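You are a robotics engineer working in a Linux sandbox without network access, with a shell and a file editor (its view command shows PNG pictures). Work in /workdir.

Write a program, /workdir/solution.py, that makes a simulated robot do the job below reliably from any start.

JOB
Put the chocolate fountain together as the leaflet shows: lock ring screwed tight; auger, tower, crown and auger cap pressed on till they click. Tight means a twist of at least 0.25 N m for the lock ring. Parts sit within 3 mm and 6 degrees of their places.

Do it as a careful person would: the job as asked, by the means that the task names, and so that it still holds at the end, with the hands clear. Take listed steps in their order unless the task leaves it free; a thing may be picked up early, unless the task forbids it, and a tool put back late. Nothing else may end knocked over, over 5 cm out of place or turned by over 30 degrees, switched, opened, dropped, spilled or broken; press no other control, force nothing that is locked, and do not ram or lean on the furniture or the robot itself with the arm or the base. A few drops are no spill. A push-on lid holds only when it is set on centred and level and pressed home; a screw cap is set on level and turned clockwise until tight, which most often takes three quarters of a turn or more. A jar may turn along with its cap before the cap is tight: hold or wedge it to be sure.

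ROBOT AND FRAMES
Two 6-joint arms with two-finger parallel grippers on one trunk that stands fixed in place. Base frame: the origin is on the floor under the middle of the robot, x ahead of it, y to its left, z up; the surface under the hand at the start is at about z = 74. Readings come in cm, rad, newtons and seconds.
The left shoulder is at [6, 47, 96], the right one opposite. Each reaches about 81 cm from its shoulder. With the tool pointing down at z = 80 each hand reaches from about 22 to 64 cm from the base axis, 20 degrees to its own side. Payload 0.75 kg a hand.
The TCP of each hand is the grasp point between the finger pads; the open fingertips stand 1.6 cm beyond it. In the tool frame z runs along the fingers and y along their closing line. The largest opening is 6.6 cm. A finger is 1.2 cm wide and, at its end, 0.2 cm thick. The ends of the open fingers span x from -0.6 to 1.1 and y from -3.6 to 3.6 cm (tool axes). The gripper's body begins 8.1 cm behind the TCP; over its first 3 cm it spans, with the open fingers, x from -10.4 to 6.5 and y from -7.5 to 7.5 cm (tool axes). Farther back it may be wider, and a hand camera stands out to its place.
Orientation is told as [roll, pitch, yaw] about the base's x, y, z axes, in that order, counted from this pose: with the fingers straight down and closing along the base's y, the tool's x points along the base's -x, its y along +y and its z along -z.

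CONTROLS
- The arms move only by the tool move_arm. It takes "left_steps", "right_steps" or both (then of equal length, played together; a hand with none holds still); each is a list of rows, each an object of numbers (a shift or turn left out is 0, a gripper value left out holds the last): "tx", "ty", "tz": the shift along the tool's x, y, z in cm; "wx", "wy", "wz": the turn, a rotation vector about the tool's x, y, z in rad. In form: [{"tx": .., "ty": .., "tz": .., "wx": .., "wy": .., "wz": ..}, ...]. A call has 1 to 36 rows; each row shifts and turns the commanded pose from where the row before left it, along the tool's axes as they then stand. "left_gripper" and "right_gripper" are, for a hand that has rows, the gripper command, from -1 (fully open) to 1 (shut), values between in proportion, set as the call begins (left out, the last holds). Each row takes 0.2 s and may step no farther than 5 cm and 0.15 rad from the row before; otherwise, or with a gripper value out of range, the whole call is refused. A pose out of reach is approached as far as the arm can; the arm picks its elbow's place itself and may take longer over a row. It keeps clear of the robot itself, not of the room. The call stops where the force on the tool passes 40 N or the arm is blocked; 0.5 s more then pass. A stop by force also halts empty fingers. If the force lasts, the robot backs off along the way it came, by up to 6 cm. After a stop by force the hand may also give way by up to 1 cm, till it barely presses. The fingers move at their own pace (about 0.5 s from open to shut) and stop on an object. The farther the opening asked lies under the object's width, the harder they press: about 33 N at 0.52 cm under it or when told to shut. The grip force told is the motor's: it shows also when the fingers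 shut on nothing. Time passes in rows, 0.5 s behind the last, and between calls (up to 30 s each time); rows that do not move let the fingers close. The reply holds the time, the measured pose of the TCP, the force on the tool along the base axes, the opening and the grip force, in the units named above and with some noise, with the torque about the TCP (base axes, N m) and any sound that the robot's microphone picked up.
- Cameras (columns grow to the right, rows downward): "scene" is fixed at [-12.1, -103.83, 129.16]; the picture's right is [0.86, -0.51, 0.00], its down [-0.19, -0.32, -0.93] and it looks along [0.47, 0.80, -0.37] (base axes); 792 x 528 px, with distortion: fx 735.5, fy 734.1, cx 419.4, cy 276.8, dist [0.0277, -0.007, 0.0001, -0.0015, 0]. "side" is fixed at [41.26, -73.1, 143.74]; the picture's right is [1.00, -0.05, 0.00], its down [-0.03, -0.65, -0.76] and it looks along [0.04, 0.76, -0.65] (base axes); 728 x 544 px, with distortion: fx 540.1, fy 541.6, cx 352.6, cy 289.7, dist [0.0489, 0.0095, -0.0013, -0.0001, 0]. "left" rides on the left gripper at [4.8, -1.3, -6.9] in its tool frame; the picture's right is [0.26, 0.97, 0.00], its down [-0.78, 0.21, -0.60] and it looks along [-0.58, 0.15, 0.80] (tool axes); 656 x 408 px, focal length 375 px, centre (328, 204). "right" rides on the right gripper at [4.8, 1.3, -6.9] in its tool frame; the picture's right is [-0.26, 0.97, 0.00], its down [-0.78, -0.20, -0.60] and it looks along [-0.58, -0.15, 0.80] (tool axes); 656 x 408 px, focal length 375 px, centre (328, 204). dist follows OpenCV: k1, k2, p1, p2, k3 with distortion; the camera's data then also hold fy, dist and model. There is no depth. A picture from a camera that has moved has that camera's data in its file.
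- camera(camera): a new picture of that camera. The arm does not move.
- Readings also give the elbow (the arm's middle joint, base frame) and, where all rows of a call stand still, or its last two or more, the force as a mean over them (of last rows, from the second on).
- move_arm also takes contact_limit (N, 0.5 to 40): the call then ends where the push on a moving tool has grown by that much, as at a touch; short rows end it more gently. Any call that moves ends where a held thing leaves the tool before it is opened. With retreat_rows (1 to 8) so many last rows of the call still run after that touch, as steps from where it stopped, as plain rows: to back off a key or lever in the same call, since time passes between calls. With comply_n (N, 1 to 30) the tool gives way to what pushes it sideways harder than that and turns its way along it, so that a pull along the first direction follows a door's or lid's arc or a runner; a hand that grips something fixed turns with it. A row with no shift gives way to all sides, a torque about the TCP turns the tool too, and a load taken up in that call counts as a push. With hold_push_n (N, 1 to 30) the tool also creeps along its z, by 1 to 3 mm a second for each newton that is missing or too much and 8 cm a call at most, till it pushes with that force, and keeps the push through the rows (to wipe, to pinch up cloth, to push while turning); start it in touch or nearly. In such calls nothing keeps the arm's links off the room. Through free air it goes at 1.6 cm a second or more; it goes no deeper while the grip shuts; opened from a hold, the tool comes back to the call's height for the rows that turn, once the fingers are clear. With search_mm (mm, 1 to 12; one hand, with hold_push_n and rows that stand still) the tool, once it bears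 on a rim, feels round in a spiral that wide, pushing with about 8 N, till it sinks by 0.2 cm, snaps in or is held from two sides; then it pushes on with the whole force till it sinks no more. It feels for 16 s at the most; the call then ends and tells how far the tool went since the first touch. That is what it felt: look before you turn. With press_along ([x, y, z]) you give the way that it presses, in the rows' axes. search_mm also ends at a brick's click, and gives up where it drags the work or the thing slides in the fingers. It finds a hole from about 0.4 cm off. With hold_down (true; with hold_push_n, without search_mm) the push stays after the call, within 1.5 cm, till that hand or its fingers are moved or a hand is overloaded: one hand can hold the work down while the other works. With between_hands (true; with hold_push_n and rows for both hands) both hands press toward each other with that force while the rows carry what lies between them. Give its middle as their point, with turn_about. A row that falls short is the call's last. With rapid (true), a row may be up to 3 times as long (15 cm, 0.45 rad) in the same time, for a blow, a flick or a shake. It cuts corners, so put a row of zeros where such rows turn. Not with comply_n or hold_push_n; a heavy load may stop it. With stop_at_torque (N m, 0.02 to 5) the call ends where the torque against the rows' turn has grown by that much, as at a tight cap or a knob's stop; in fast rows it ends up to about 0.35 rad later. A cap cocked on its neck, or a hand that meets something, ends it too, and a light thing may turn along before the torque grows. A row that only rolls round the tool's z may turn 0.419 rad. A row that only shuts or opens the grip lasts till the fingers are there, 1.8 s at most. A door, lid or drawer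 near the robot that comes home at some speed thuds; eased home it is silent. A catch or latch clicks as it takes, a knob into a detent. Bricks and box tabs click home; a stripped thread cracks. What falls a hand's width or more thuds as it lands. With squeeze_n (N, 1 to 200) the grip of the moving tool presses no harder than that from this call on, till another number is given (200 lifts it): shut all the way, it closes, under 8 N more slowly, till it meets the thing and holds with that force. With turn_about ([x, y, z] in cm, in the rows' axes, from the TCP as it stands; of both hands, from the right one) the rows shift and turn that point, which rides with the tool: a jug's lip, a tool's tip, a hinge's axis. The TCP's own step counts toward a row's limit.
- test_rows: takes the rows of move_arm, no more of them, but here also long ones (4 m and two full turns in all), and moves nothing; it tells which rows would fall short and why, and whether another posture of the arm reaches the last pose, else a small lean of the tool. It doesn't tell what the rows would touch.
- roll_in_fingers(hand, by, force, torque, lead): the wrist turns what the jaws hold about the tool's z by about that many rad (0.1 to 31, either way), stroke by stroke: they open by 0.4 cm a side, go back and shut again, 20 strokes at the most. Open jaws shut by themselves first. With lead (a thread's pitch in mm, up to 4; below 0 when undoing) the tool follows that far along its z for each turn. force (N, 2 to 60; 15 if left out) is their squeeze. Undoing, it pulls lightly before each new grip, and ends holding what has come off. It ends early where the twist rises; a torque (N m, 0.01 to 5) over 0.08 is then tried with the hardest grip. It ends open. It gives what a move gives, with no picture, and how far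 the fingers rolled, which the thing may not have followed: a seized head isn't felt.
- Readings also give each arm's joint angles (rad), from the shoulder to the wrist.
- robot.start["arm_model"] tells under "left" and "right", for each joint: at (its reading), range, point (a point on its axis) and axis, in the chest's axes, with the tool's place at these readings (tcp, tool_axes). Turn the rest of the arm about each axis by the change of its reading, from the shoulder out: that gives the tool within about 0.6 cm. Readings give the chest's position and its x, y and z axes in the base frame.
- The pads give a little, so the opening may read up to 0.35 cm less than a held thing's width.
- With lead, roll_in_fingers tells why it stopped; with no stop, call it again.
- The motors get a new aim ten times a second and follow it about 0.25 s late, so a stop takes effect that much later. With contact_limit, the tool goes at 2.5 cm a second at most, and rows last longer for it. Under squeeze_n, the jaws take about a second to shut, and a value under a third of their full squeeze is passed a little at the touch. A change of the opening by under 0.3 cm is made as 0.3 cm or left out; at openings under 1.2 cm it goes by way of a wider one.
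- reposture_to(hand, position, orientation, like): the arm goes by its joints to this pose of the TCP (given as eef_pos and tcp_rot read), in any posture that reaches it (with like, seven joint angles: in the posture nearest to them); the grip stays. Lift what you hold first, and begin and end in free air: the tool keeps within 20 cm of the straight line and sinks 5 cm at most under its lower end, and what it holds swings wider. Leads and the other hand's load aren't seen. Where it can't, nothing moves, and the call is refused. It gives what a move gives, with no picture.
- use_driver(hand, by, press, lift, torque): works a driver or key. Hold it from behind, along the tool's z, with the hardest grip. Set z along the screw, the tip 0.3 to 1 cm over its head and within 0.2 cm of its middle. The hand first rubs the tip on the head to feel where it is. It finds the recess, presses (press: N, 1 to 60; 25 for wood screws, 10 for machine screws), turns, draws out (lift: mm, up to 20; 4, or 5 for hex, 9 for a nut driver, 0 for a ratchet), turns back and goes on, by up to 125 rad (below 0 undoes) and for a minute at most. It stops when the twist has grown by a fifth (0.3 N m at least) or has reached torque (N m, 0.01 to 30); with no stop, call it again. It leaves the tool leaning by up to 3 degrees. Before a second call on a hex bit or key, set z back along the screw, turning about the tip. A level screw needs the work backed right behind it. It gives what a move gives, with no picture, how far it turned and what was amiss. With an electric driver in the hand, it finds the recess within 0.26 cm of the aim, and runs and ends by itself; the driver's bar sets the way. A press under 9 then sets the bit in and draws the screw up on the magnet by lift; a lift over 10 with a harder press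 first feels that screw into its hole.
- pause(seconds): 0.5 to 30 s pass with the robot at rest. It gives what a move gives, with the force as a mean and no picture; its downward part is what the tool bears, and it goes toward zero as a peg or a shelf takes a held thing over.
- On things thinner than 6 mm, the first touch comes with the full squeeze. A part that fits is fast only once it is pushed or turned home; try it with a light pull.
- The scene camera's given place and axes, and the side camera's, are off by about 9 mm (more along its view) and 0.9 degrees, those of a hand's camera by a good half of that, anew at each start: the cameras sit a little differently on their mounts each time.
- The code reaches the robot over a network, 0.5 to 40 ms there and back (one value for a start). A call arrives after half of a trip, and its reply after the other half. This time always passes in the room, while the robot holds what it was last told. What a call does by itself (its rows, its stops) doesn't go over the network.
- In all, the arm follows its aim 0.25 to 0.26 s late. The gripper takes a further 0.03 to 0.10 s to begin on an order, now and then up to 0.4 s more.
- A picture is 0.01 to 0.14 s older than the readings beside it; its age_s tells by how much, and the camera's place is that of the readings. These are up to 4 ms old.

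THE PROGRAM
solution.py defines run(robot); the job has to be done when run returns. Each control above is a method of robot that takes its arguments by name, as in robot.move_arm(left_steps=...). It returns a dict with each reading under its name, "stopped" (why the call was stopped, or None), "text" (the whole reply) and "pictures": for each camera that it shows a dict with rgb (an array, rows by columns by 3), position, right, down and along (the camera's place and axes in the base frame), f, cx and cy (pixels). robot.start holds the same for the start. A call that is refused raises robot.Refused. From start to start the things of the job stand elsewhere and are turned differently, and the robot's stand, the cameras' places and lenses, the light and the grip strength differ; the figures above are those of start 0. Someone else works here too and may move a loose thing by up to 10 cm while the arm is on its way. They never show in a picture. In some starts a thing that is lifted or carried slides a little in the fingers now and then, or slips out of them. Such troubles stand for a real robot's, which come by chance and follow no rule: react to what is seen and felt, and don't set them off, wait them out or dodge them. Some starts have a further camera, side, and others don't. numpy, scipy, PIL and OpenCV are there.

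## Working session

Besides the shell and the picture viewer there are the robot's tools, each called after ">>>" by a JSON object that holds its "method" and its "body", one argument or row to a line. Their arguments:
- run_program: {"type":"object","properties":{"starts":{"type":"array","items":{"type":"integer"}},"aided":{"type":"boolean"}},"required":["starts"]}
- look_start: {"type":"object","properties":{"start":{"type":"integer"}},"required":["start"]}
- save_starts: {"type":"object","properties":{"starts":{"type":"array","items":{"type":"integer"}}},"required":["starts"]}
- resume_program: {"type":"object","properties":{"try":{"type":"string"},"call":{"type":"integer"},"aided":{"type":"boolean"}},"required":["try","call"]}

Start 0 reads:
t: 0.0
left_eef_pos: [37.43, 18.54, 99.86]
left_tcp_rot: [0.014, 0.016, -0.002]
left_contact_force: [0.5, 0.1, 0.3]
left_wrist_torque: [0.02, 0.01, -0.01]
left_width: 6.61
left_finger_force: 0.1
left_joint angles: [0.735, 0.248, 0.0, 1.45, 0.0, 1.466, 0.733]
left_elbow: [15.71, 38.21, 123.6]
right_eef_pos: [33.51, -10.87, 104.29]
right_tcp_rot: [-0.019, 0.014, 0.005]
right_contact_force: [-0.3, -0.2, 0.1]
right_wrist_torque: [0.03, -0.02, -0.03]
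right_width: 6.61
right_finger_force: 0.0
right_joint angles: [0.92, 0.353, 0.0, 1.147, 0.0, 1.667, 0.913]
right_elbow: [15.71, -34.29, 122.1]
chest position: [0.0, -0.01, 96.0]
chest axes: [[1.0, 0.0004, 0.0], [-0.0004, 1.0, 0.0], [0.0, 0.0, 1.0]]
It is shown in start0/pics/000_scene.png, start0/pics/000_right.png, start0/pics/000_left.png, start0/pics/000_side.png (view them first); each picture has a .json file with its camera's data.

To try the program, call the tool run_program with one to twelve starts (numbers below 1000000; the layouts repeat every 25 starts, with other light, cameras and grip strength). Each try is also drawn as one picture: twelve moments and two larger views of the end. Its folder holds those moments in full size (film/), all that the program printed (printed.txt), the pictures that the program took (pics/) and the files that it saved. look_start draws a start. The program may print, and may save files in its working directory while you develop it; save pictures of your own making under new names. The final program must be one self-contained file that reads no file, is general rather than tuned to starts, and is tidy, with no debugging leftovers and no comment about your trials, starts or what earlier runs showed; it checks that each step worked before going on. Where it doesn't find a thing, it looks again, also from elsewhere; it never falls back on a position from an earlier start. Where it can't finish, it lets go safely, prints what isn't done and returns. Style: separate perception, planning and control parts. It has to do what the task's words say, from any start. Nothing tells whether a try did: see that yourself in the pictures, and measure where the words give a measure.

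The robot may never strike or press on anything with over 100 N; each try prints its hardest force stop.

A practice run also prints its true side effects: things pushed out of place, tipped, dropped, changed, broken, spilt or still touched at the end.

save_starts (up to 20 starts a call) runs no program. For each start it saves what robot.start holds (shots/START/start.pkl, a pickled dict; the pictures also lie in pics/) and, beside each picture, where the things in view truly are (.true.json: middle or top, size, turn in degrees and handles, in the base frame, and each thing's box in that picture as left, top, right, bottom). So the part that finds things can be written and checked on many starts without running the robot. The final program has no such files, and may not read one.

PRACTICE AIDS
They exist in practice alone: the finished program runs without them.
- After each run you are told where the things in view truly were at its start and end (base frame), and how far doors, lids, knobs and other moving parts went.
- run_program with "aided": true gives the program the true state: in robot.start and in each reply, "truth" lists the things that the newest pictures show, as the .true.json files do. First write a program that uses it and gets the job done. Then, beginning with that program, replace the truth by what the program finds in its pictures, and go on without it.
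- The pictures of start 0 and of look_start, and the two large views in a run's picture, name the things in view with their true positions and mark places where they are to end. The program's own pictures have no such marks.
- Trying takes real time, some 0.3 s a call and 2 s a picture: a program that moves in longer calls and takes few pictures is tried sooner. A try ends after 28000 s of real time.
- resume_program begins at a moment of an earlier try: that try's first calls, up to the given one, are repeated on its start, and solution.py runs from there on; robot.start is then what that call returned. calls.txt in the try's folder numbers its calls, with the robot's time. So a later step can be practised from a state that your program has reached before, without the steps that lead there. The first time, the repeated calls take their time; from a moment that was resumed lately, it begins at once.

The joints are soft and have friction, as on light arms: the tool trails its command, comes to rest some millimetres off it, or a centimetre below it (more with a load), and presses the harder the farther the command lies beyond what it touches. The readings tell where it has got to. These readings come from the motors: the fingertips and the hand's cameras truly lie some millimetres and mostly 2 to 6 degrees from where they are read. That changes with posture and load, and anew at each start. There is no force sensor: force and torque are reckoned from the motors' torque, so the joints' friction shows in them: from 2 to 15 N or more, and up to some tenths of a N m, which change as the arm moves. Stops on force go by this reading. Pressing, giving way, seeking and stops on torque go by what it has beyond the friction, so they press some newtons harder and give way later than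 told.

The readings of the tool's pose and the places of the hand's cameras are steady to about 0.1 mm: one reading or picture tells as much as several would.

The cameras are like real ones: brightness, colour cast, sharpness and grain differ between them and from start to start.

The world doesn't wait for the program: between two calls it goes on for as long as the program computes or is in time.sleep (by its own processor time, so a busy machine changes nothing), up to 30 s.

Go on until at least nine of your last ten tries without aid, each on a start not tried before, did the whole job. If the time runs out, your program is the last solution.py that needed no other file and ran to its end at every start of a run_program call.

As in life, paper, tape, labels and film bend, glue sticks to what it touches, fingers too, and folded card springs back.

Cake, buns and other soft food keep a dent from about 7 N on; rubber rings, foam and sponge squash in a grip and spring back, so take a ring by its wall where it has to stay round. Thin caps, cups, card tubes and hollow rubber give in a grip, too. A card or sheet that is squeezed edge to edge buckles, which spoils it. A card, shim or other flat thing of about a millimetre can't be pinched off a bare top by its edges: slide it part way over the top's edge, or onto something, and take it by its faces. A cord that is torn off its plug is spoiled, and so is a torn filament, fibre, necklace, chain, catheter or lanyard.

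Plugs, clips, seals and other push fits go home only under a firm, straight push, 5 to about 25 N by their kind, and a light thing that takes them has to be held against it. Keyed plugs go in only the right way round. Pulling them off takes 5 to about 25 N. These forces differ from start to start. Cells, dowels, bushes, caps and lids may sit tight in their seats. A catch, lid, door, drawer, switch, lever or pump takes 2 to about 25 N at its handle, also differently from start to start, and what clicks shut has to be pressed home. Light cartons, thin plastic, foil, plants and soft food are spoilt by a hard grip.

```bash
cd /workdir && ls -laR . | head -100 && nproc && free -g && python3 -c "import cv2, numpy, scipy; print(cv2.__version__, numpy.__version__, scipy.__version__)"; python3 --version
```

```text
.:
total 16
drwxr-xr-x  4 agent agent 4096 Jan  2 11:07 .
drwxr-xr-x 22 root  root  4096 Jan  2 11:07 ..
drwxr-xr-x  2 agent agent 4096 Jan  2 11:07 pics
drwxr-xr-x  3 agent agent 4096 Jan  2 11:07 start0

./pics:
total 8
drwxr-xr-x 2 agent agent 4096 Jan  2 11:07 .
drwxr-xr-x 4 agent agent 4096 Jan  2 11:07 ..

./start0:
total 12
drwxr-xr-x 3 agent agent 4096 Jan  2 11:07 .
drwxr-xr-x 4 agent agent 4096 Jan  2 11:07 ..
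drwxr-xr-x 2 agent agent 4096 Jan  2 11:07 pics

./start0/pics:
total 1824
drwxr-xr-x 2 agent agent   4096 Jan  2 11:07 .
drwxr-xr-x 3 agent agent   4096 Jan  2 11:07 ..
-rw-r--r-- 1 agent agent    195 Jan  1  1970 000_left.json
-rw-r--r-- 1 agent agent 300245 Jan  1  1970 000_left.png
-rw-r--r-- 1 agent agent    195 Jan  1  1970 000_right.json
-rw-r--r-- 1 agent agent 409914 Jan  1  1970 000_right.png
-rw-r--r-- 1 agent agent    274 Jan  1  1970 000_scene.json
-rw-r--r-- 1 agent agent 546337 Jan  1  1970 000_scene.png
-rw-r--r-- 1 agent agent    274 Jan  1  1970 000_side.json
-rw-r--r-- 1 agent agent 575902 Jan  1  1970 000_side.png
2
               total        used        free      shared  buff/cache   available
Mem:               3           0           3           0           0           3
Swap:              0           0           0
4.12.0 2.3.5 1.16.1
Python 3.13.15
```

View /workdir/start0/pics/000_scene.png

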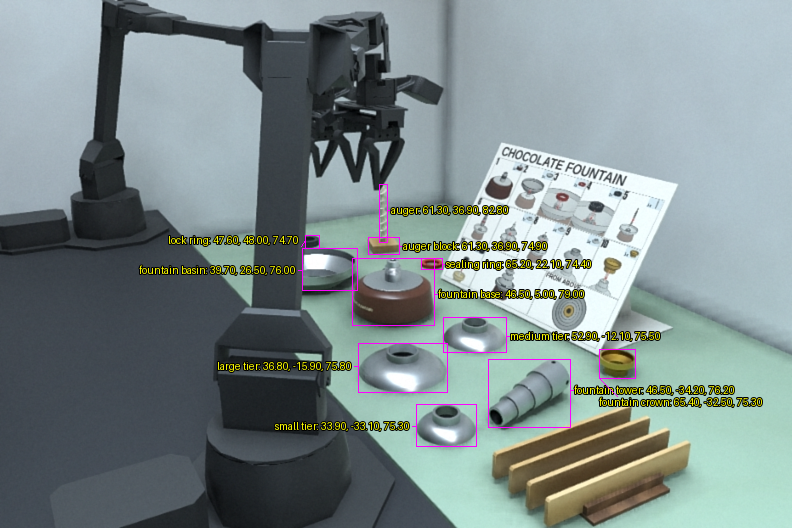

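View /workdir/start0/pics/000_side.png

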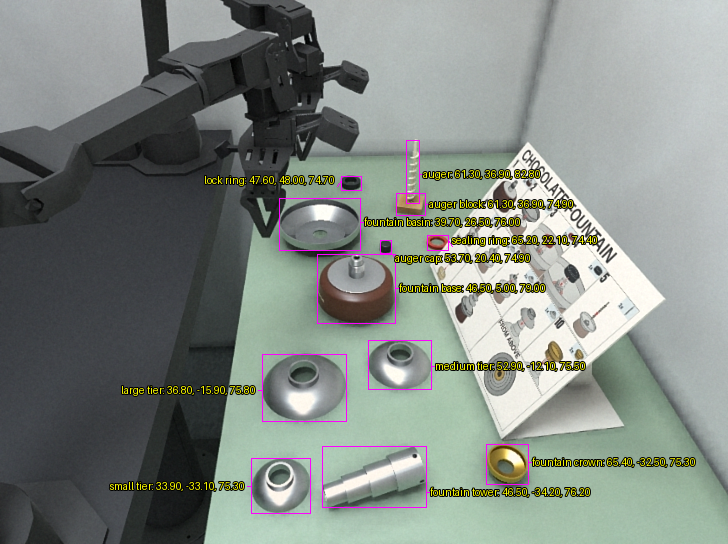

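View /workdir/start0/pics/000_left.png

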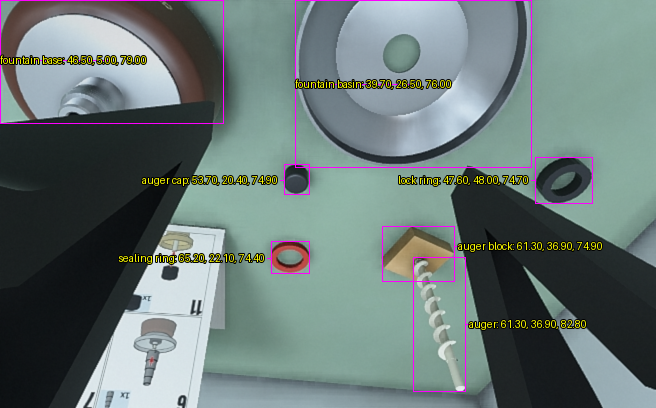

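View /workdir/start0/pics/000_right.png

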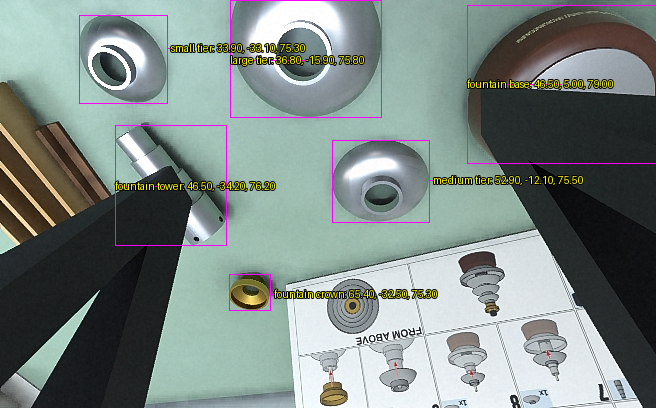

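>>> {"method": "save_starts", "body": {
  "starts": [0,1,2,3,4,5,6,7,8,9,10,11]
}}

```text
shots/0: start.pkl, pics/000_scene.true.json, pics/000_right.true.json, pics/000_left.true.json, pics/000_side.true.json
shots/1: start.pkl, pics/000_scene.true.json, pics/000_right.true.json, pics/000_left.true.json, pics/000_side.true.json
shots/2: start.pkl, pics/000_scene.true.json, pics/000_right.true.json, pics/000_left.true.json, pics/000_side.true.json
shots/3: start.pkl, pics/000_scene.true.json, pics/000_right.true.json, pics/000_left.true.json, pics/000_side.true.json
shots/4: start.pkl, pics/000_scene.true.json, pics/000_right.true.json, pics/000_left.true.json, pics/000_side.true.json
shots/5: start.pkl, pics/000_scene.true.json, pics/000_right.true.json, pics/000_left.true.json, pics/000_side.true.json
shots/6: start.pkl, pics/000_scene.true.json, pics/000_right.true.json, pics/000_left.true.json, pics/000_side.true.json
shots/7: start.pkl, pics/000_scene.true.json, pics/000_right.true.json, pics/000_left.true.json, pics/000_side.true.json
shots/8: start.pkl, pics/000_scene.true.json, pics/000_right.true.json, pics/000_left.true.json, pics/000_side.true.json
shots/9: start.pkl, pics/000_scene.true.json, pics/000_right.true.json, pics/000_left.true.json, pics/000_side.true.json
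shots/10: start.pkl, pics/000_scene.true.json, pics/000_right.true.json, pics/000_left.true.json, pics/000_side.true.json
shots/11: start.pkl, pics/000_scene.true.json, pics/000_right.true.json, pics/000_left.true.json, pics/000_side.true.json
```

```bash
cd /workdir && for f in start0/pics/*.json; do echo $f; cat $f; echo; done; pip list 2>/dev/null
```

```text
start0/pics/000_left.json
{"position": [32.73, 17.18, 106.84], "right": [-0.2549, 0.9667, 0.0192], "down": [0.7857, 0.1954, 0.587], "along": [0.5637, 0.1647, -0.8094], "f": 375.1, "cx": 328.0, "cy": 204.0, "age_s": 0.081}
start0/pics/000_right.json
{"position": [28.93, -9.5, 111.36], "right": [0.2499, 0.968, -0.0211], "down": [0.7847, -0.1898, 0.5901], "along": [0.5672, -0.1641, -0.807], "f": 375.1, "cx": 328.0, "cy": 204.0, "age_s": 0.103}
start0/pics/000_scene.json
{"position": [-12.1, -103.83, 129.16], "right": [0.863, -0.5051, 0.0], "down": [-0.1855, -0.317, -0.9301], "along": [0.4698, 0.8027, -0.3673], "f": 735.5, "cx": 419.4, "cy": 276.8, "fy": 734.1, "dist": [0.0277, -0.007, 0.0001, -0.0015, 0], "model": "radial", "age_s": 0.093}
start0/pics/000_side.json
{"position": [41.26, -73.1, 143.74], "right": [0.9988, -0.049, 0.0], "down": [-0.0318, -0.6487, -0.7604], "along": [0.0373, 0.7595, -0.6495], "f": 540.1, "cx": 352.6, "cy": 289.7, "fy": 541.6, "dist": [0.0489, 0.0095, -0.0013, -0.0001, 0], "model": "radial", "age_s": 0.088}
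```

```bash
cd /workdir && ls -R shots/0; for f in shots/0/pics/*.true.json; do echo $f; cat $f; echo; done; python3 -c "
import pickle, numpy as np
d=pickle.load(open('shots/0/start.pkl','rb'))
for k,v in d.items():
    if k=='pictures':
        for c,p in v.items(): print(c,{kk:(vv if kk!='rgb' else vv.shape) for kk,vv in p.items()})
    else: print(k,v)
"; python3 -c "import pkgutil; print(sorted(m.name for m in pkgutil.iter_modules()))"; which gcc g++ cc clang
```

```text
shots/0:
pics
start.pkl

shots/0/pics:
000_left.json
000_left.png
000_left.true.json
000_right.json
000_right.png
000_right.true.json
000_scene.json
000_scene.png
000_scene.true.json
000_side.json
000_side.png
000_side.true.json
shots/0/pics/000_left.true.json
{"time_s": 0.0, "things": [{"name": "fountain base", "centre": [46.5, 5.0, 79.0], "size": [15.0, 15.0, 10.0], "yaw": -90.0, "tilt": 0, "foot_top_z": [74.0, 84.0], "box": [0, 0, 223, 123]}, {"name": "fountain basin", "centre": [39.7, 26.5, 76.0], "size": [17.6, 17.3, 4.0], "yaw": -85.0, "tilt": 0, "foot_top_z": [74.0, 78.0], "box": [295, 0, 531, 167]}, {"name": "sealing ring", "centre": [65.2, 22.1, 74.4], "size": [4.6, 4.6, 0.8], "yaw": 129.0, "tilt": 0, "foot_top_z": [74.0, 74.8], "box": [271, 241, 309, 273]}, {"name": "large tier", "centre": [36.8, -15.9, 75.8], "size": [13.6, 13.3, 3.5], "yaw": 98.0, "tilt": 0, "foot_top_z": [74.0, 77.5]}, {"name": "medium tier", "centre": [52.9, -12.1, 75.5], "size": [10.7, 10.5, 3.1], "yaw": -83.0, "tilt": 0, "foot_top_z": [74.0, 77.1]}, {"name": "small tier", "centre": [33.9, -33.1, 75.3], "size": [8.0, 7.8, 2.7], "yaw": -45.0, "tilt": 0, "foot_top_z": [74.0, 76.7]}, {"name": "lock ring", "centre": [47.6, 48.0, 74.7], "size": [5.0, 5.0, 1.4], "yaw": -170.0, "tilt": 0, "foot_top_z": [74.0, 75.4], "box":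 [535, 157, 592, 203]}, {"name": "auger", "centre": [61.3, 36.9, 82.8], "size": [1.9, 1.9, 16.6], "yaw": 74.0, "tilt": 0, "foot_top_z": [74.5, 91.1], "box": [413, 257, 465, 391]}, {"name": "fountain tower", "centre": [46.5, -34.2, 76.2], "size": [4.9, 4.9, 13.5], "yaw": -166.0, "tilt": 96, "foot_top_z": [73.1, 79.3]}, {"name": "fountain crown", "centre": [65.4, -32.5, 75.3], "size": [5.4, 5.4, 2.6], "yaw": -178.0, "tilt": 0, "foot_top_z": [74.0, 76.6]}, {"name": "auger cap", "centre": [53.7, 20.4, 74.9], "size": [2.5, 2.5, 1.8], "yaw": 37.0, "tilt": 0, "foot_top_z": [74.0, 75.8], "box": [284, 164, 309, 194]}, {"name": "auger block", "centre": [61.3, 36.9, 74.9], "size": [6.0, 6.0, 1.8], "yaw": -106.0, "tilt": 0, "foot_top_z": [74.0, 75.8], "box": [382, 226, 454, 281]}]}
shots/0/pics/000_right.true.json
{"time_s": 0.0, "things": [{"name": "fountain base", "centre": [46.5, 5.0, 79.0], "size": [15.0, 15.0, 10.0], "yaw": -90.0, "tilt": 0, "foot_top_z": [74.0, 84.0], "box": [467, 5, 656, 163]}, {"name": "fountain basin", "centre": [39.7, 26.5, 76.0], "size": [17.6, 17.3, 4.0], "yaw": -85.0, "tilt": 0, "foot_top_z": [74.0, 78.0]}, {"name": "sealing ring", "centre": [65.2, 22.1, 74.4], "size": [4.6, 4.6, 0.8], "yaw": 129.0, "tilt": 0, "foot_top_z": [74.0, 74.8]}, {"name": "large tier", "centre": [36.8, -15.9, 75.8], "size": [13.6, 13.3, 3.5], "yaw": 98.0, "tilt": 0, "foot_top_z": [74.0, 77.5], "box": [230, 0, 381, 117]}, {"name": "medium tier", "centre": [52.9, -12.1, 75.5], "size": [10.7, 10.5, 3.1], "yaw": -83.0, "tilt": 0, "foot_top_z": [74.0, 77.1], "box": [332, 140, 429, 222]}, {"name": "small tier", "centre": [33.9, -33.1, 75.3], "size": [8.0, 7.8, 2.7], "yaw": -45.0, "tilt": 0, "foot_top_z": [74.0, 76.7], "box": [79, 15, 167, 103]}, {"name": "lock ring", "centre": [47.6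, 48.0, 74.7], "size": [5.0, 5.0, 1.4], "yaw": -170.0, "tilt": 0, "foot_top_z": [74.0, 75.4]}, {"name": "auger", "centre": [61.3, 36.9, 82.8], "size": [1.9, 1.9, 16.6], "yaw": 74.0, "tilt": 0, "foot_top_z": [74.5, 91.1]}, {"name": "fountain tower", "centre": [46.5, -34.2, 76.2], "size": [4.9, 4.9, 13.5], "yaw": -166.0, "tilt": 96, "foot_top_z": [73.1, 79.3], "box": [115, 125, 226, 245]}, {"name": "fountain crown", "centre": [65.4, -32.5, 75.3], "size": [5.4, 5.4, 2.6], "yaw": -178.0, "tilt": 0, "foot_top_z": [74.0, 76.6], "box": [229, 274, 270, 310]}, {"name": "auger cap", "centre": [53.7, 20.4, 74.9], "size": [2.5, 2.5, 1.8], "yaw": 37.0, "tilt": 0, "foot_top_z": [74.0, 75.8]}, {"name": "auger block", "centre": [61.3, 36.9, 74.9], "size": [6.0, 6.0, 1.8], "yaw": -106.0, "tilt": 0, "foot_top_z": [74.0, 75.8]}]}
shots/0/pics/000_scene.true.json
{"time_s": 0.0, "things": [{"name": "fountain base", "centre": [46.5, 5.0, 79.0], "size": [15.0, 15.0, 10.0], "yaw": -90.0, "tilt": 0, "foot_top_z": [74.0, 84.0], "box": [352, 258, 434, 325]}, {"name": "fountain basin", "centre": [39.7, 26.5, 76.0], "size": [17.6, 17.3, 4.0], "yaw": -85.0, "tilt": 0, "foot_top_z": [74.0, 78.0], "box": [302, 248, 357, 290]}, {"name": "sealing ring", "centre": [65.2, 22.1, 74.4], "size": [4.6, 4.6, 0.8], "yaw": 129.0, "tilt": 0, "foot_top_z": [74.0, 74.8], "box": [421, 258, 442, 269]}, {"name": "large tier", "centre": [36.8, -15.9, 75.8], "size": [13.6, 13.3, 3.5], "yaw": 98.0, "tilt": 0, "foot_top_z": [74.0, 77.5], "box": [358, 343, 447, 392]}, {"name": "medium tier", "centre": [52.9, -12.1, 75.5], "size": [10.7, 10.5, 3.1], "yaw": -83.0, "tilt": 0, "foot_top_z": [74.0, 77.1], "box": [443, 317, 506, 352]}, {"name": "small tier", "centre": [33.9, -33.1, 75.3], "size": [8.0, 7.8, 2.7], "yaw": -45.0, "tilt":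 0, "foot_top_z": [74.0, 76.7], "box": [416, 404, 476, 446]}, {"name": "lock ring", "centre": [47.6, 48.0, 74.7], "size": [5.0, 5.0, 1.4], "yaw": -170.0, "tilt": 0, "foot_top_z": [74.0, 75.4], "box": [305, 235, 319, 248]}, {"name": "auger", "centre": [61.3, 36.9, 82.8], "size": [1.9, 1.9, 16.6], "yaw": 74.0, "tilt": 0, "foot_top_z": [74.5, 91.1], "box": [379, 184, 387, 242]}, {"name": "fountain tower", "centre": [46.5, -34.2, 76.2], "size": [4.9, 4.9, 13.5], "yaw": -166.0, "tilt": 96, "foot_top_z": [73.1, 79.3], "box": [488, 359, 570, 427]}, {"name": "fountain crown", "centre": [65.4, -32.5, 75.3], "size": [5.4, 5.4, 2.6], "yaw": -178.0, "tilt": 0, "foot_top_z": [74.0, 76.6], "box": [599, 349, 635, 378]}, {"name": "auger cap", "centre": [53.7, 20.4, 74.9], "size": [2.5, 2.5, 1.8], "yaw": 37.0, "tilt": 0, "foot_top_z": [74.0, 75.8]}, {"name": "auger block", "centre": [61.3, 36.9, 74.9], "size": [6.0, 6.0, 1.8], "yaw": -106.0, "tilt": 0, "foot_top_z": [74.0, 75.8], "box": [368, 237, 399, 254]}]}
shots/0/pics/000_side.true.json
{"time_s": 0.0, "things": [{"name": "fountain base", "centre": [46.5, 5.0, 79.0], "size": [15.0, 15.0, 10.0], "yaw": -90.0, "tilt": 0, "foot_top_z": [74.0, 84.0], "box": [317, 254, 395, 323]}, {"name": "fountain basin", "centre": [39.7, 26.5, 76.0], "size": [17.6, 17.3, 4.0], "yaw": -85.0, "tilt": 0, "foot_top_z": [74.0, 78.0], "box": [279, 198, 360, 250]}, {"name": "sealing ring", "centre": [65.2, 22.1, 74.4], "size": [4.6, 4.6, 0.8], "yaw": 129.0, "tilt": 0, "foot_top_z": [74.0, 74.8], "box": [427, 235, 448, 250]}, {"name": "large tier", "centre": [36.8, -15.9, 75.8], "size": [13.6, 13.3, 3.5], "yaw": 98.0, "tilt": 0, "foot_top_z": [74.0, 77.5], "box": [262, 354, 346, 421]}, {"name": "medium tier", "centre": [52.9, -12.1, 75.5], "size": [10.7, 10.5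, 3.1], "yaw": -83.0, "tilt": 0, "foot_top_z": [74.0, 77.1], "box": [368, 340, 431, 389]}, {"name": "small tier", "centre": [33.9, -33.1, 75.3], "size": [8.0, 7.8, 2.7], "yaw": -45.0, "tilt": 0, "foot_top_z": [74.0, 76.7], "box": [251, 458, 310, 513]}, {"name": "lock ring", "centre": [47.6, 48.0, 74.7], "size": [5.0, 5.0, 1.4], "yaw": -170.0, "tilt": 0, "foot_top_z": [74.0, 75.4], "box": [341, 176, 361, 190]}, {"name": "auger", "centre": [61.3, 36.9, 82.8], "size": [1.9, 1.9, 16.6], "yaw": 74.0, "tilt": 0, "foot_top_z": [74.5, 91.1], "box": [406, 140, 419, 203]}, {"name": "fountain tower", "centre": [46.5, -34.2, 76.2], "size": [4.9, 4.9, 13.5], "yaw": -166.0, "tilt": 96, "foot_top_z": [73.1, 79.3], "box": [322, 446, 426, 507]}, {"name": "fountain crown", "centre": [65.4, -32.5, 75.3], "size": [5.4, 5.4, 2.6], "yaw": -178.0, "tilt": 0, "foot_top_z": [74.0, 76.6], "box": [486, 444, 528, 484]}, {"name": "auger cap", "centre": [53.7, 20.4, 74.9], "size": [2.5, 2.5, 1.8], "yaw": 37.0, "tilt": 0, "foot_top_z": [74.0, 75.8], "box": [380, 240, 391, 253]}, {"name": "auger block", "centre": [61.3, 36.9, 74.9], "size": [6.0, 6.0, 1.8], "yaw": -106.0, "tilt": 0, "foot_top_z": [74.0, 75.8], "box": [396, 193, 425, 215]}]}
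stopped None
text t: 0.0
left_eef_pos: [37.43, 18.54, 99.86]
left_tcp_rot: [0.014, 0.016, -0.002]
left_contact_force: [0.5, 0.1, 0.3]
left_wrist_torque: [0.02, 0.01, -0.01]
left_width: 6.61
left_finger_force: 0.1
left_joint angles: [0.735, 0.248, 0.0, 1.45, 0.0, 1.466, 0.733]
left_elbow: [15.71, 38.21, 123.6]
right_eef_pos: [33.51, -10.87, 104.29]
right_tcp_rot: [-0.019, 0.014, 0.005]
right_contact_force: [-0.3, -0.2, 0.1]
right_wrist_torque: [0.03, -0.02, -0.03]
right_width: 6.61
right_finger_force: 0.0
right_joint angles: [0.92, 0.353, 0.0, 1.147, 0.0, 1.667, 0.913]
right_elbow: [15.71, -34.29, 122.1]
chest position: [0.0, -0.01, 96.0]
chest axes: [[1.0, 0.0004, 0.0], [-0.0004, 1.0, 0.0], [0.0, 0.0, 1.0]]
t 0.0
left_eef_pos [37.43, 18.54, 99.86]
left_tcp_rot [0.014, 0.016, -0.002]
left_contact_force [0.5, 0.1, 0.3]
left_wrist_torque [0.02, 0.01, -0.01]
left_width 6.61
left_finger_force 0.1
left_joint angles [0.735, 0.248, 0.0, 1.45, 0.0, 1.466, 0.733]
left_elbow [15.71, 38.21, 123.6]
right_eef_pos [33.51, -10.87, 104.29]
right_tcp_rot [-0.019, 0.014, 0.005]
right_contact_force [-0.3, -0.2, 0.1]
right_wrist_torque [0.03, -0.02, -0.03]
right_width 6.61
right_finger_force 0.0
right_joint angles [0.92, 0.353, 0.0, 1.147, 0.0, 1.667, 0.913]
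right_elbow [15.71, -34.29, 122.1]
chest position [0.0, -0.01, 96.0]
chest axes [[1.0, 0.0004, 0.0], [-0.0004, 1.0, 0.0], [0.0, 0.0, 1.0]]
scene {'position': array([ -12.1 , -103.83,  129.16]), 'right': array([ 0.863 , -0.5051,  0.    ]), 'down': array([-0.1855, -0.317 , -0.9301]), 'along': array([ 0.4698,  0.8027, -0.3673]), 'f': 735.5, 'cx': 419.4, 'cy': 276.8, 'fy': 734.1, 'dist': array([ 0.0277, -0.007 ,  0.0001, -0.0015,  0.    ]), 'model': 'radial', 'age_s': 0.093, 'rgb': (528, 792, 3)}
right {'position': array([ 28.93,  -9.5 , 111.36]), 'right': array([ 0.2499,  0.968 , -0.0211]), 'down': array([ 0.7847, -0.1898,  0.5901]), 'along': array([ 0.5672, -0.1641, -0.807 ]), 'f': 375.1, 'cx': 328.0, 'cy': 204.0, 'age_s': 0.103, 'rgb': (408, 656, 3)}
left {'position': array([ 32.73,  17.18, 106.84]), 'right': array([-0.2549,  0.9667,  0.0192]), 'down': array([0.7857, 0.1954, 0.587 ]), 'along': array([ 0.5637,  0.1647, -0.8094]), 'f': 375.1, 'cx': 328.0, 'cy': 204.0, 'age_s': 0.081, 'rgb': (408, 656, 3)}
side {'position': array([ 41.26, -73.1 , 143.74]), 'right': array([ 0.9988, -0.049 ,  0.    ]), 'down': array([-0.0318, -0.6487, -0.7604]), 'along': array([ 0.0373,  0.7595, -0.6495]), 'f': 540.1, 'cx': 352.6, 'cy': 289.7, 'fy': 541.6, 'dist': array([ 0.0489,  0.0095, -0.0013, -0.0001,  0.    ]), 'model': 'radial', 'age_s': 0.088, 'rgb': (544, 728, 3)}
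arm_model {'left': {'at': [0.73548, 0.24766, 0.0, 1.44985, 0.00087, 1.46677, 0.73304], 'range': [[-3.05433, 3.05433], [-1.81514, 1.22173], [0.0, 0.0], [0.03491, 3.10669], [-3.05433, 3.05433], [-1.8326, 2.19911], [-3.05433, 3.05433]], 'point': [[6.0, 47.0, -4.8], [6.0, 47.0, 0.0], [6.0, 47.0, 0.0], [15.73, 38.19, 27.63], [30.44, 24.88, 25.1], [37.8, 18.23, 23.84], [37.62, 18.38, 13.36]], 'axis': [[0.0, 0.0, -1.0], [0.6709, 0.7415, 0.0], [0.0, 0.0, 0.0], [0.6709, 0.7415, 0.0], [-0.7356, 0.6655, 0.1263], [0.6708, 0.7416, -0.0008], [0.0173, -0.0146, 0.9997]], 'slides': [False, False, False, False, False, False, False], 'tcp': [37.46, 18.52, 3.87], 'tool_axes': [[-0.9999, 0.0014, 0.0166], [0.0017, 0.9999, 0.0145], [-0.0165, 0.0146, -0.9998]]}, 'right': {'at': [0.91996, 0.35291, 0.0, 1.14616, -0.0007, 1.66661, 0.91333], 'range': [[-3.05433, 3.05433], [-1.81514, 1.22173], [0.0, 0.0], [0.03491, 3.10669], [-3.05433, 3.05433], [-1.8326, 2.19911], [-3.05433, 3.05433]], 'point': [[6.0, -47.0, -4.81], [6.0, -47.0, 0.0], [6.0, -47.0, 0.0], [15.67, -34.31, 26.09], [27.75, -18.43, 27.53], [33.79, -10.5, 28.25], [33.65, -10.7, 17.77]], 'axis': [[0.0, 0.0, 1.0], [-0.7956, 0.6058, 0.0], [0.0, 0.0, 0.0], [-0.7956, 0.6058, 0.0], [0.6043, 0.7935, 0.0718], [-0.7956, 0.6059, -0.0007], [-0.014, -0.0196, -0.9997]], 'slides': [False, False, False, False, False, False, False], 'tcp': [33.52, -10.89, 8.28], 'tool_axes': [[-0.9999, -0.0056, 0.0133], [-0.0059, 0.9998, -0.0195], [-0.0132, -0.0196, -0.9997]]}}
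['OpenGL', 'PIL', '__future__', '__hello__', '__phello__', '_aix_support', '_android_support', '_apple_support', '_asyncio', '_bisect', '_blake2', '_bz2', '_codecs_cn', '_codecs_hk', '_codecs_iso2022', '_codecs_jp', '_codecs_kr', '_codecs_tw', '_collections_abc', '_colorize', '_compat_pickle', '_compression', '_contextvars', '_csv', '_ctypes', '_ctypes_test', '_curses', '_curses_panel', '_datetime', '_dbm', '_decimal', '_elementtree', '_gdbm', '_hashlib', '_heapq', '_interpchannels', '_interpqueues', '_interpreters', '_ios_support', '_json', '_lsprof', '_lzma', '_markupbase', '_md5', '_multibytecodec', '_multiprocessing', '_opcode', '_opcode_metadata', '_osx_support', '_pickle', '_posixshmem', '_posixsubprocess', '_py_abc', '_pydatetime', '_pydecimal', '_pyio', '_pylong', '_pyrepl', '_queue', '_random', '_sha1', '_sha2', '_sha3', '_sitebuiltins', '_socket', '_sqlite3', '_ssl', '_statistics', '_strptime', '_struct', '_sysconfigdata__linux_x86_64-linux-gnu', '_testbuffer', '_testcapi', '_testclinic', '_testclinic_limited', '_testexternalinspection', '_testimportmultiple', '_testinternalcapi', '_testlimitedcapi', '_testmultiphase', '_testsinglephase', '_threading_local', '_uuid', '_weakrefset', '_xxtestfuzz', '_zoneinfo', 'abc', 'absl', 'antigravity', 'argparse', 'array', 'ast', 'asyncio', 'base64', 'bdb', 'binascii', 'bisect', 'bz2', 'cProfile', 'calendar', 'cmath', 'cmd', 'code', 'codecs', 'codeop', 'collections', 'colorsys', 'compileall', 'concurrent', 'configparser', 'contextlib', 'contextvars', 'copy', 'copyreg', 'csv', 'ctypes', 'curses', 'cv2', 'dataclasses', 'datetime', 'dbm', 'decimal', 'difflib', 'dis', 'doctest', 'email', 'encodings', 'ensurepip', 'enum', 'etils', 'fcntl', 'filecmp', 'fileinput', 'fnmatch', 'fractions', 'fsspec', 'ftplib', 'functools', 'genericpath',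 'getopt', 'getpass', 'gettext', 'glfw', 'glob', 'graphlib', 'grp', 'gzip', 'hashlib', 'heapq', 'hmac', 'html', 'http', 'idlelib', 'imaplib', 'importlib', 'importlib_resources', 'inspect', 'io', 'ipaddress', 'json', 'keyword', 'linecache', 'locale', 'logging', 'lzma', 'mailbox', 'math', 'mimetypes', 'mmap', 'modulefinder', 'mujoco', 'multiprocessing', 'netrc', 'ntpath', 'nturl2path', 'numbers', 'numpy', 'opcode', 'operator', 'optparse', 'os', 'pathlib', 'pdb', 'pickle', 'pickletools', 'pkgutil', 'platform', 'plistlib', 'poplib', 'posixpath', 'pprint', 'profile', 'pstats', 'pty', 'py_compile', 'pyclbr', 'pydoc', 'pydoc_data', 'pyexpat', 'queue', 'quopri', 'random', 're', 'readline', 'reprlib', 'resource', 'rlcompleter', 'robot_link', 'runpy', 'sched', 'scipy', 'secrets', 'select', 'selectors', 'shelve', 'shlex', 'shutil', 'signal', 'site', 'smtplib', 'socket', 'socketserver', 'sqlite3', 'sre_compile', 'sre_constants', 'sre_parse', 'ssl', 'stat', 'statistics', 'string', 'stringprep', 'struct', 'subprocess', 'symtable', 'sysconfig', 'syslog', 'tabnanny', 'tarfile', 'tempfile', 'termios', 'test', 'textwrap', 'this', 'threading', 'timeit', 'tkinter', 'token', 'tokenize', 'tomllib', 'trace', 'traceback', 'tracemalloc', 'tty', 'turtle', 'turtledemo', 'types', 'typing', 'typing_extensions', 'unicodedata', 'unittest', 'urllib', 'uuid', 'venv', 'warnings', 'wave', 'weakref', 'webbrowser', 'wsgiref', 'xml', 'xmlrpc', 'xxlimited', 'xxlimited_35', 'xxsubtype', 'zipapp', 'zipfile', 'zipimport', 'zipp', 'zlib', 'zoneinfo']which: no gcc in (/usr/local/sbin:/usr/local/bin:/usr/sbin:/usr/bin:/sbin:/bin)
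which: no g++ in (/usr/local/sbin:/usr/local/bin:/usr/sbin:/usr/bin:/sbin:/bin)
which: no cc in (/usr/local/sbin:/usr/local/bin:/usr/sbin:/usr/bin:/sbin:/bin)
which: no clang in (/usr/local/sbin:/usr/local/bin:/usr/sbin:/usr/bin:/sbin:/bin)
```

View /workdir/shots/0/pics/000_scene.png

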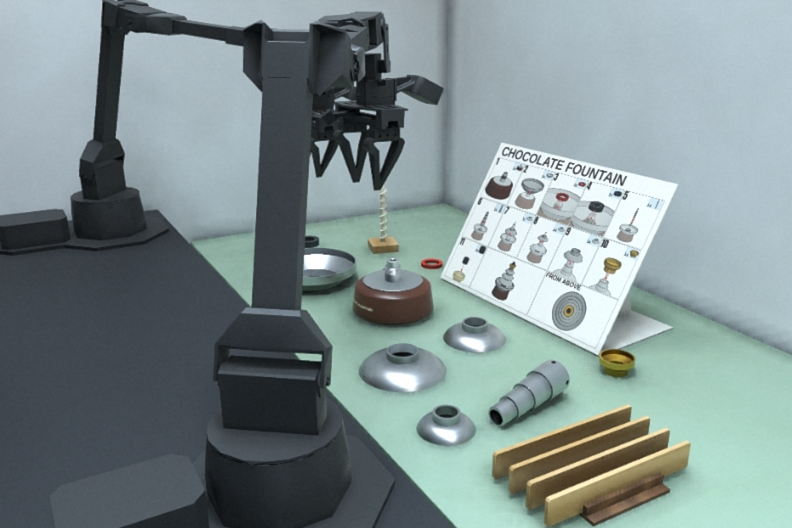

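>>> {"method": "save_starts", "body": {
  "starts": [12,13,14]
}}

```text
shots/12: start.pkl, pics/000_scene.true.json, pics/000_right.true.json, pics/000_left.true.json, pics/000_side.true.json
shots/13: start.pkl, pics/000_scene.true.json, pics/000_right.true.json, pics/000_left.true.json, pics/000_side.true.json
shots/14: start.pkl, pics/000_scene.true.json, pics/000_right.true.json, pics/000_left.true.json, pics/000_side.true.json
```

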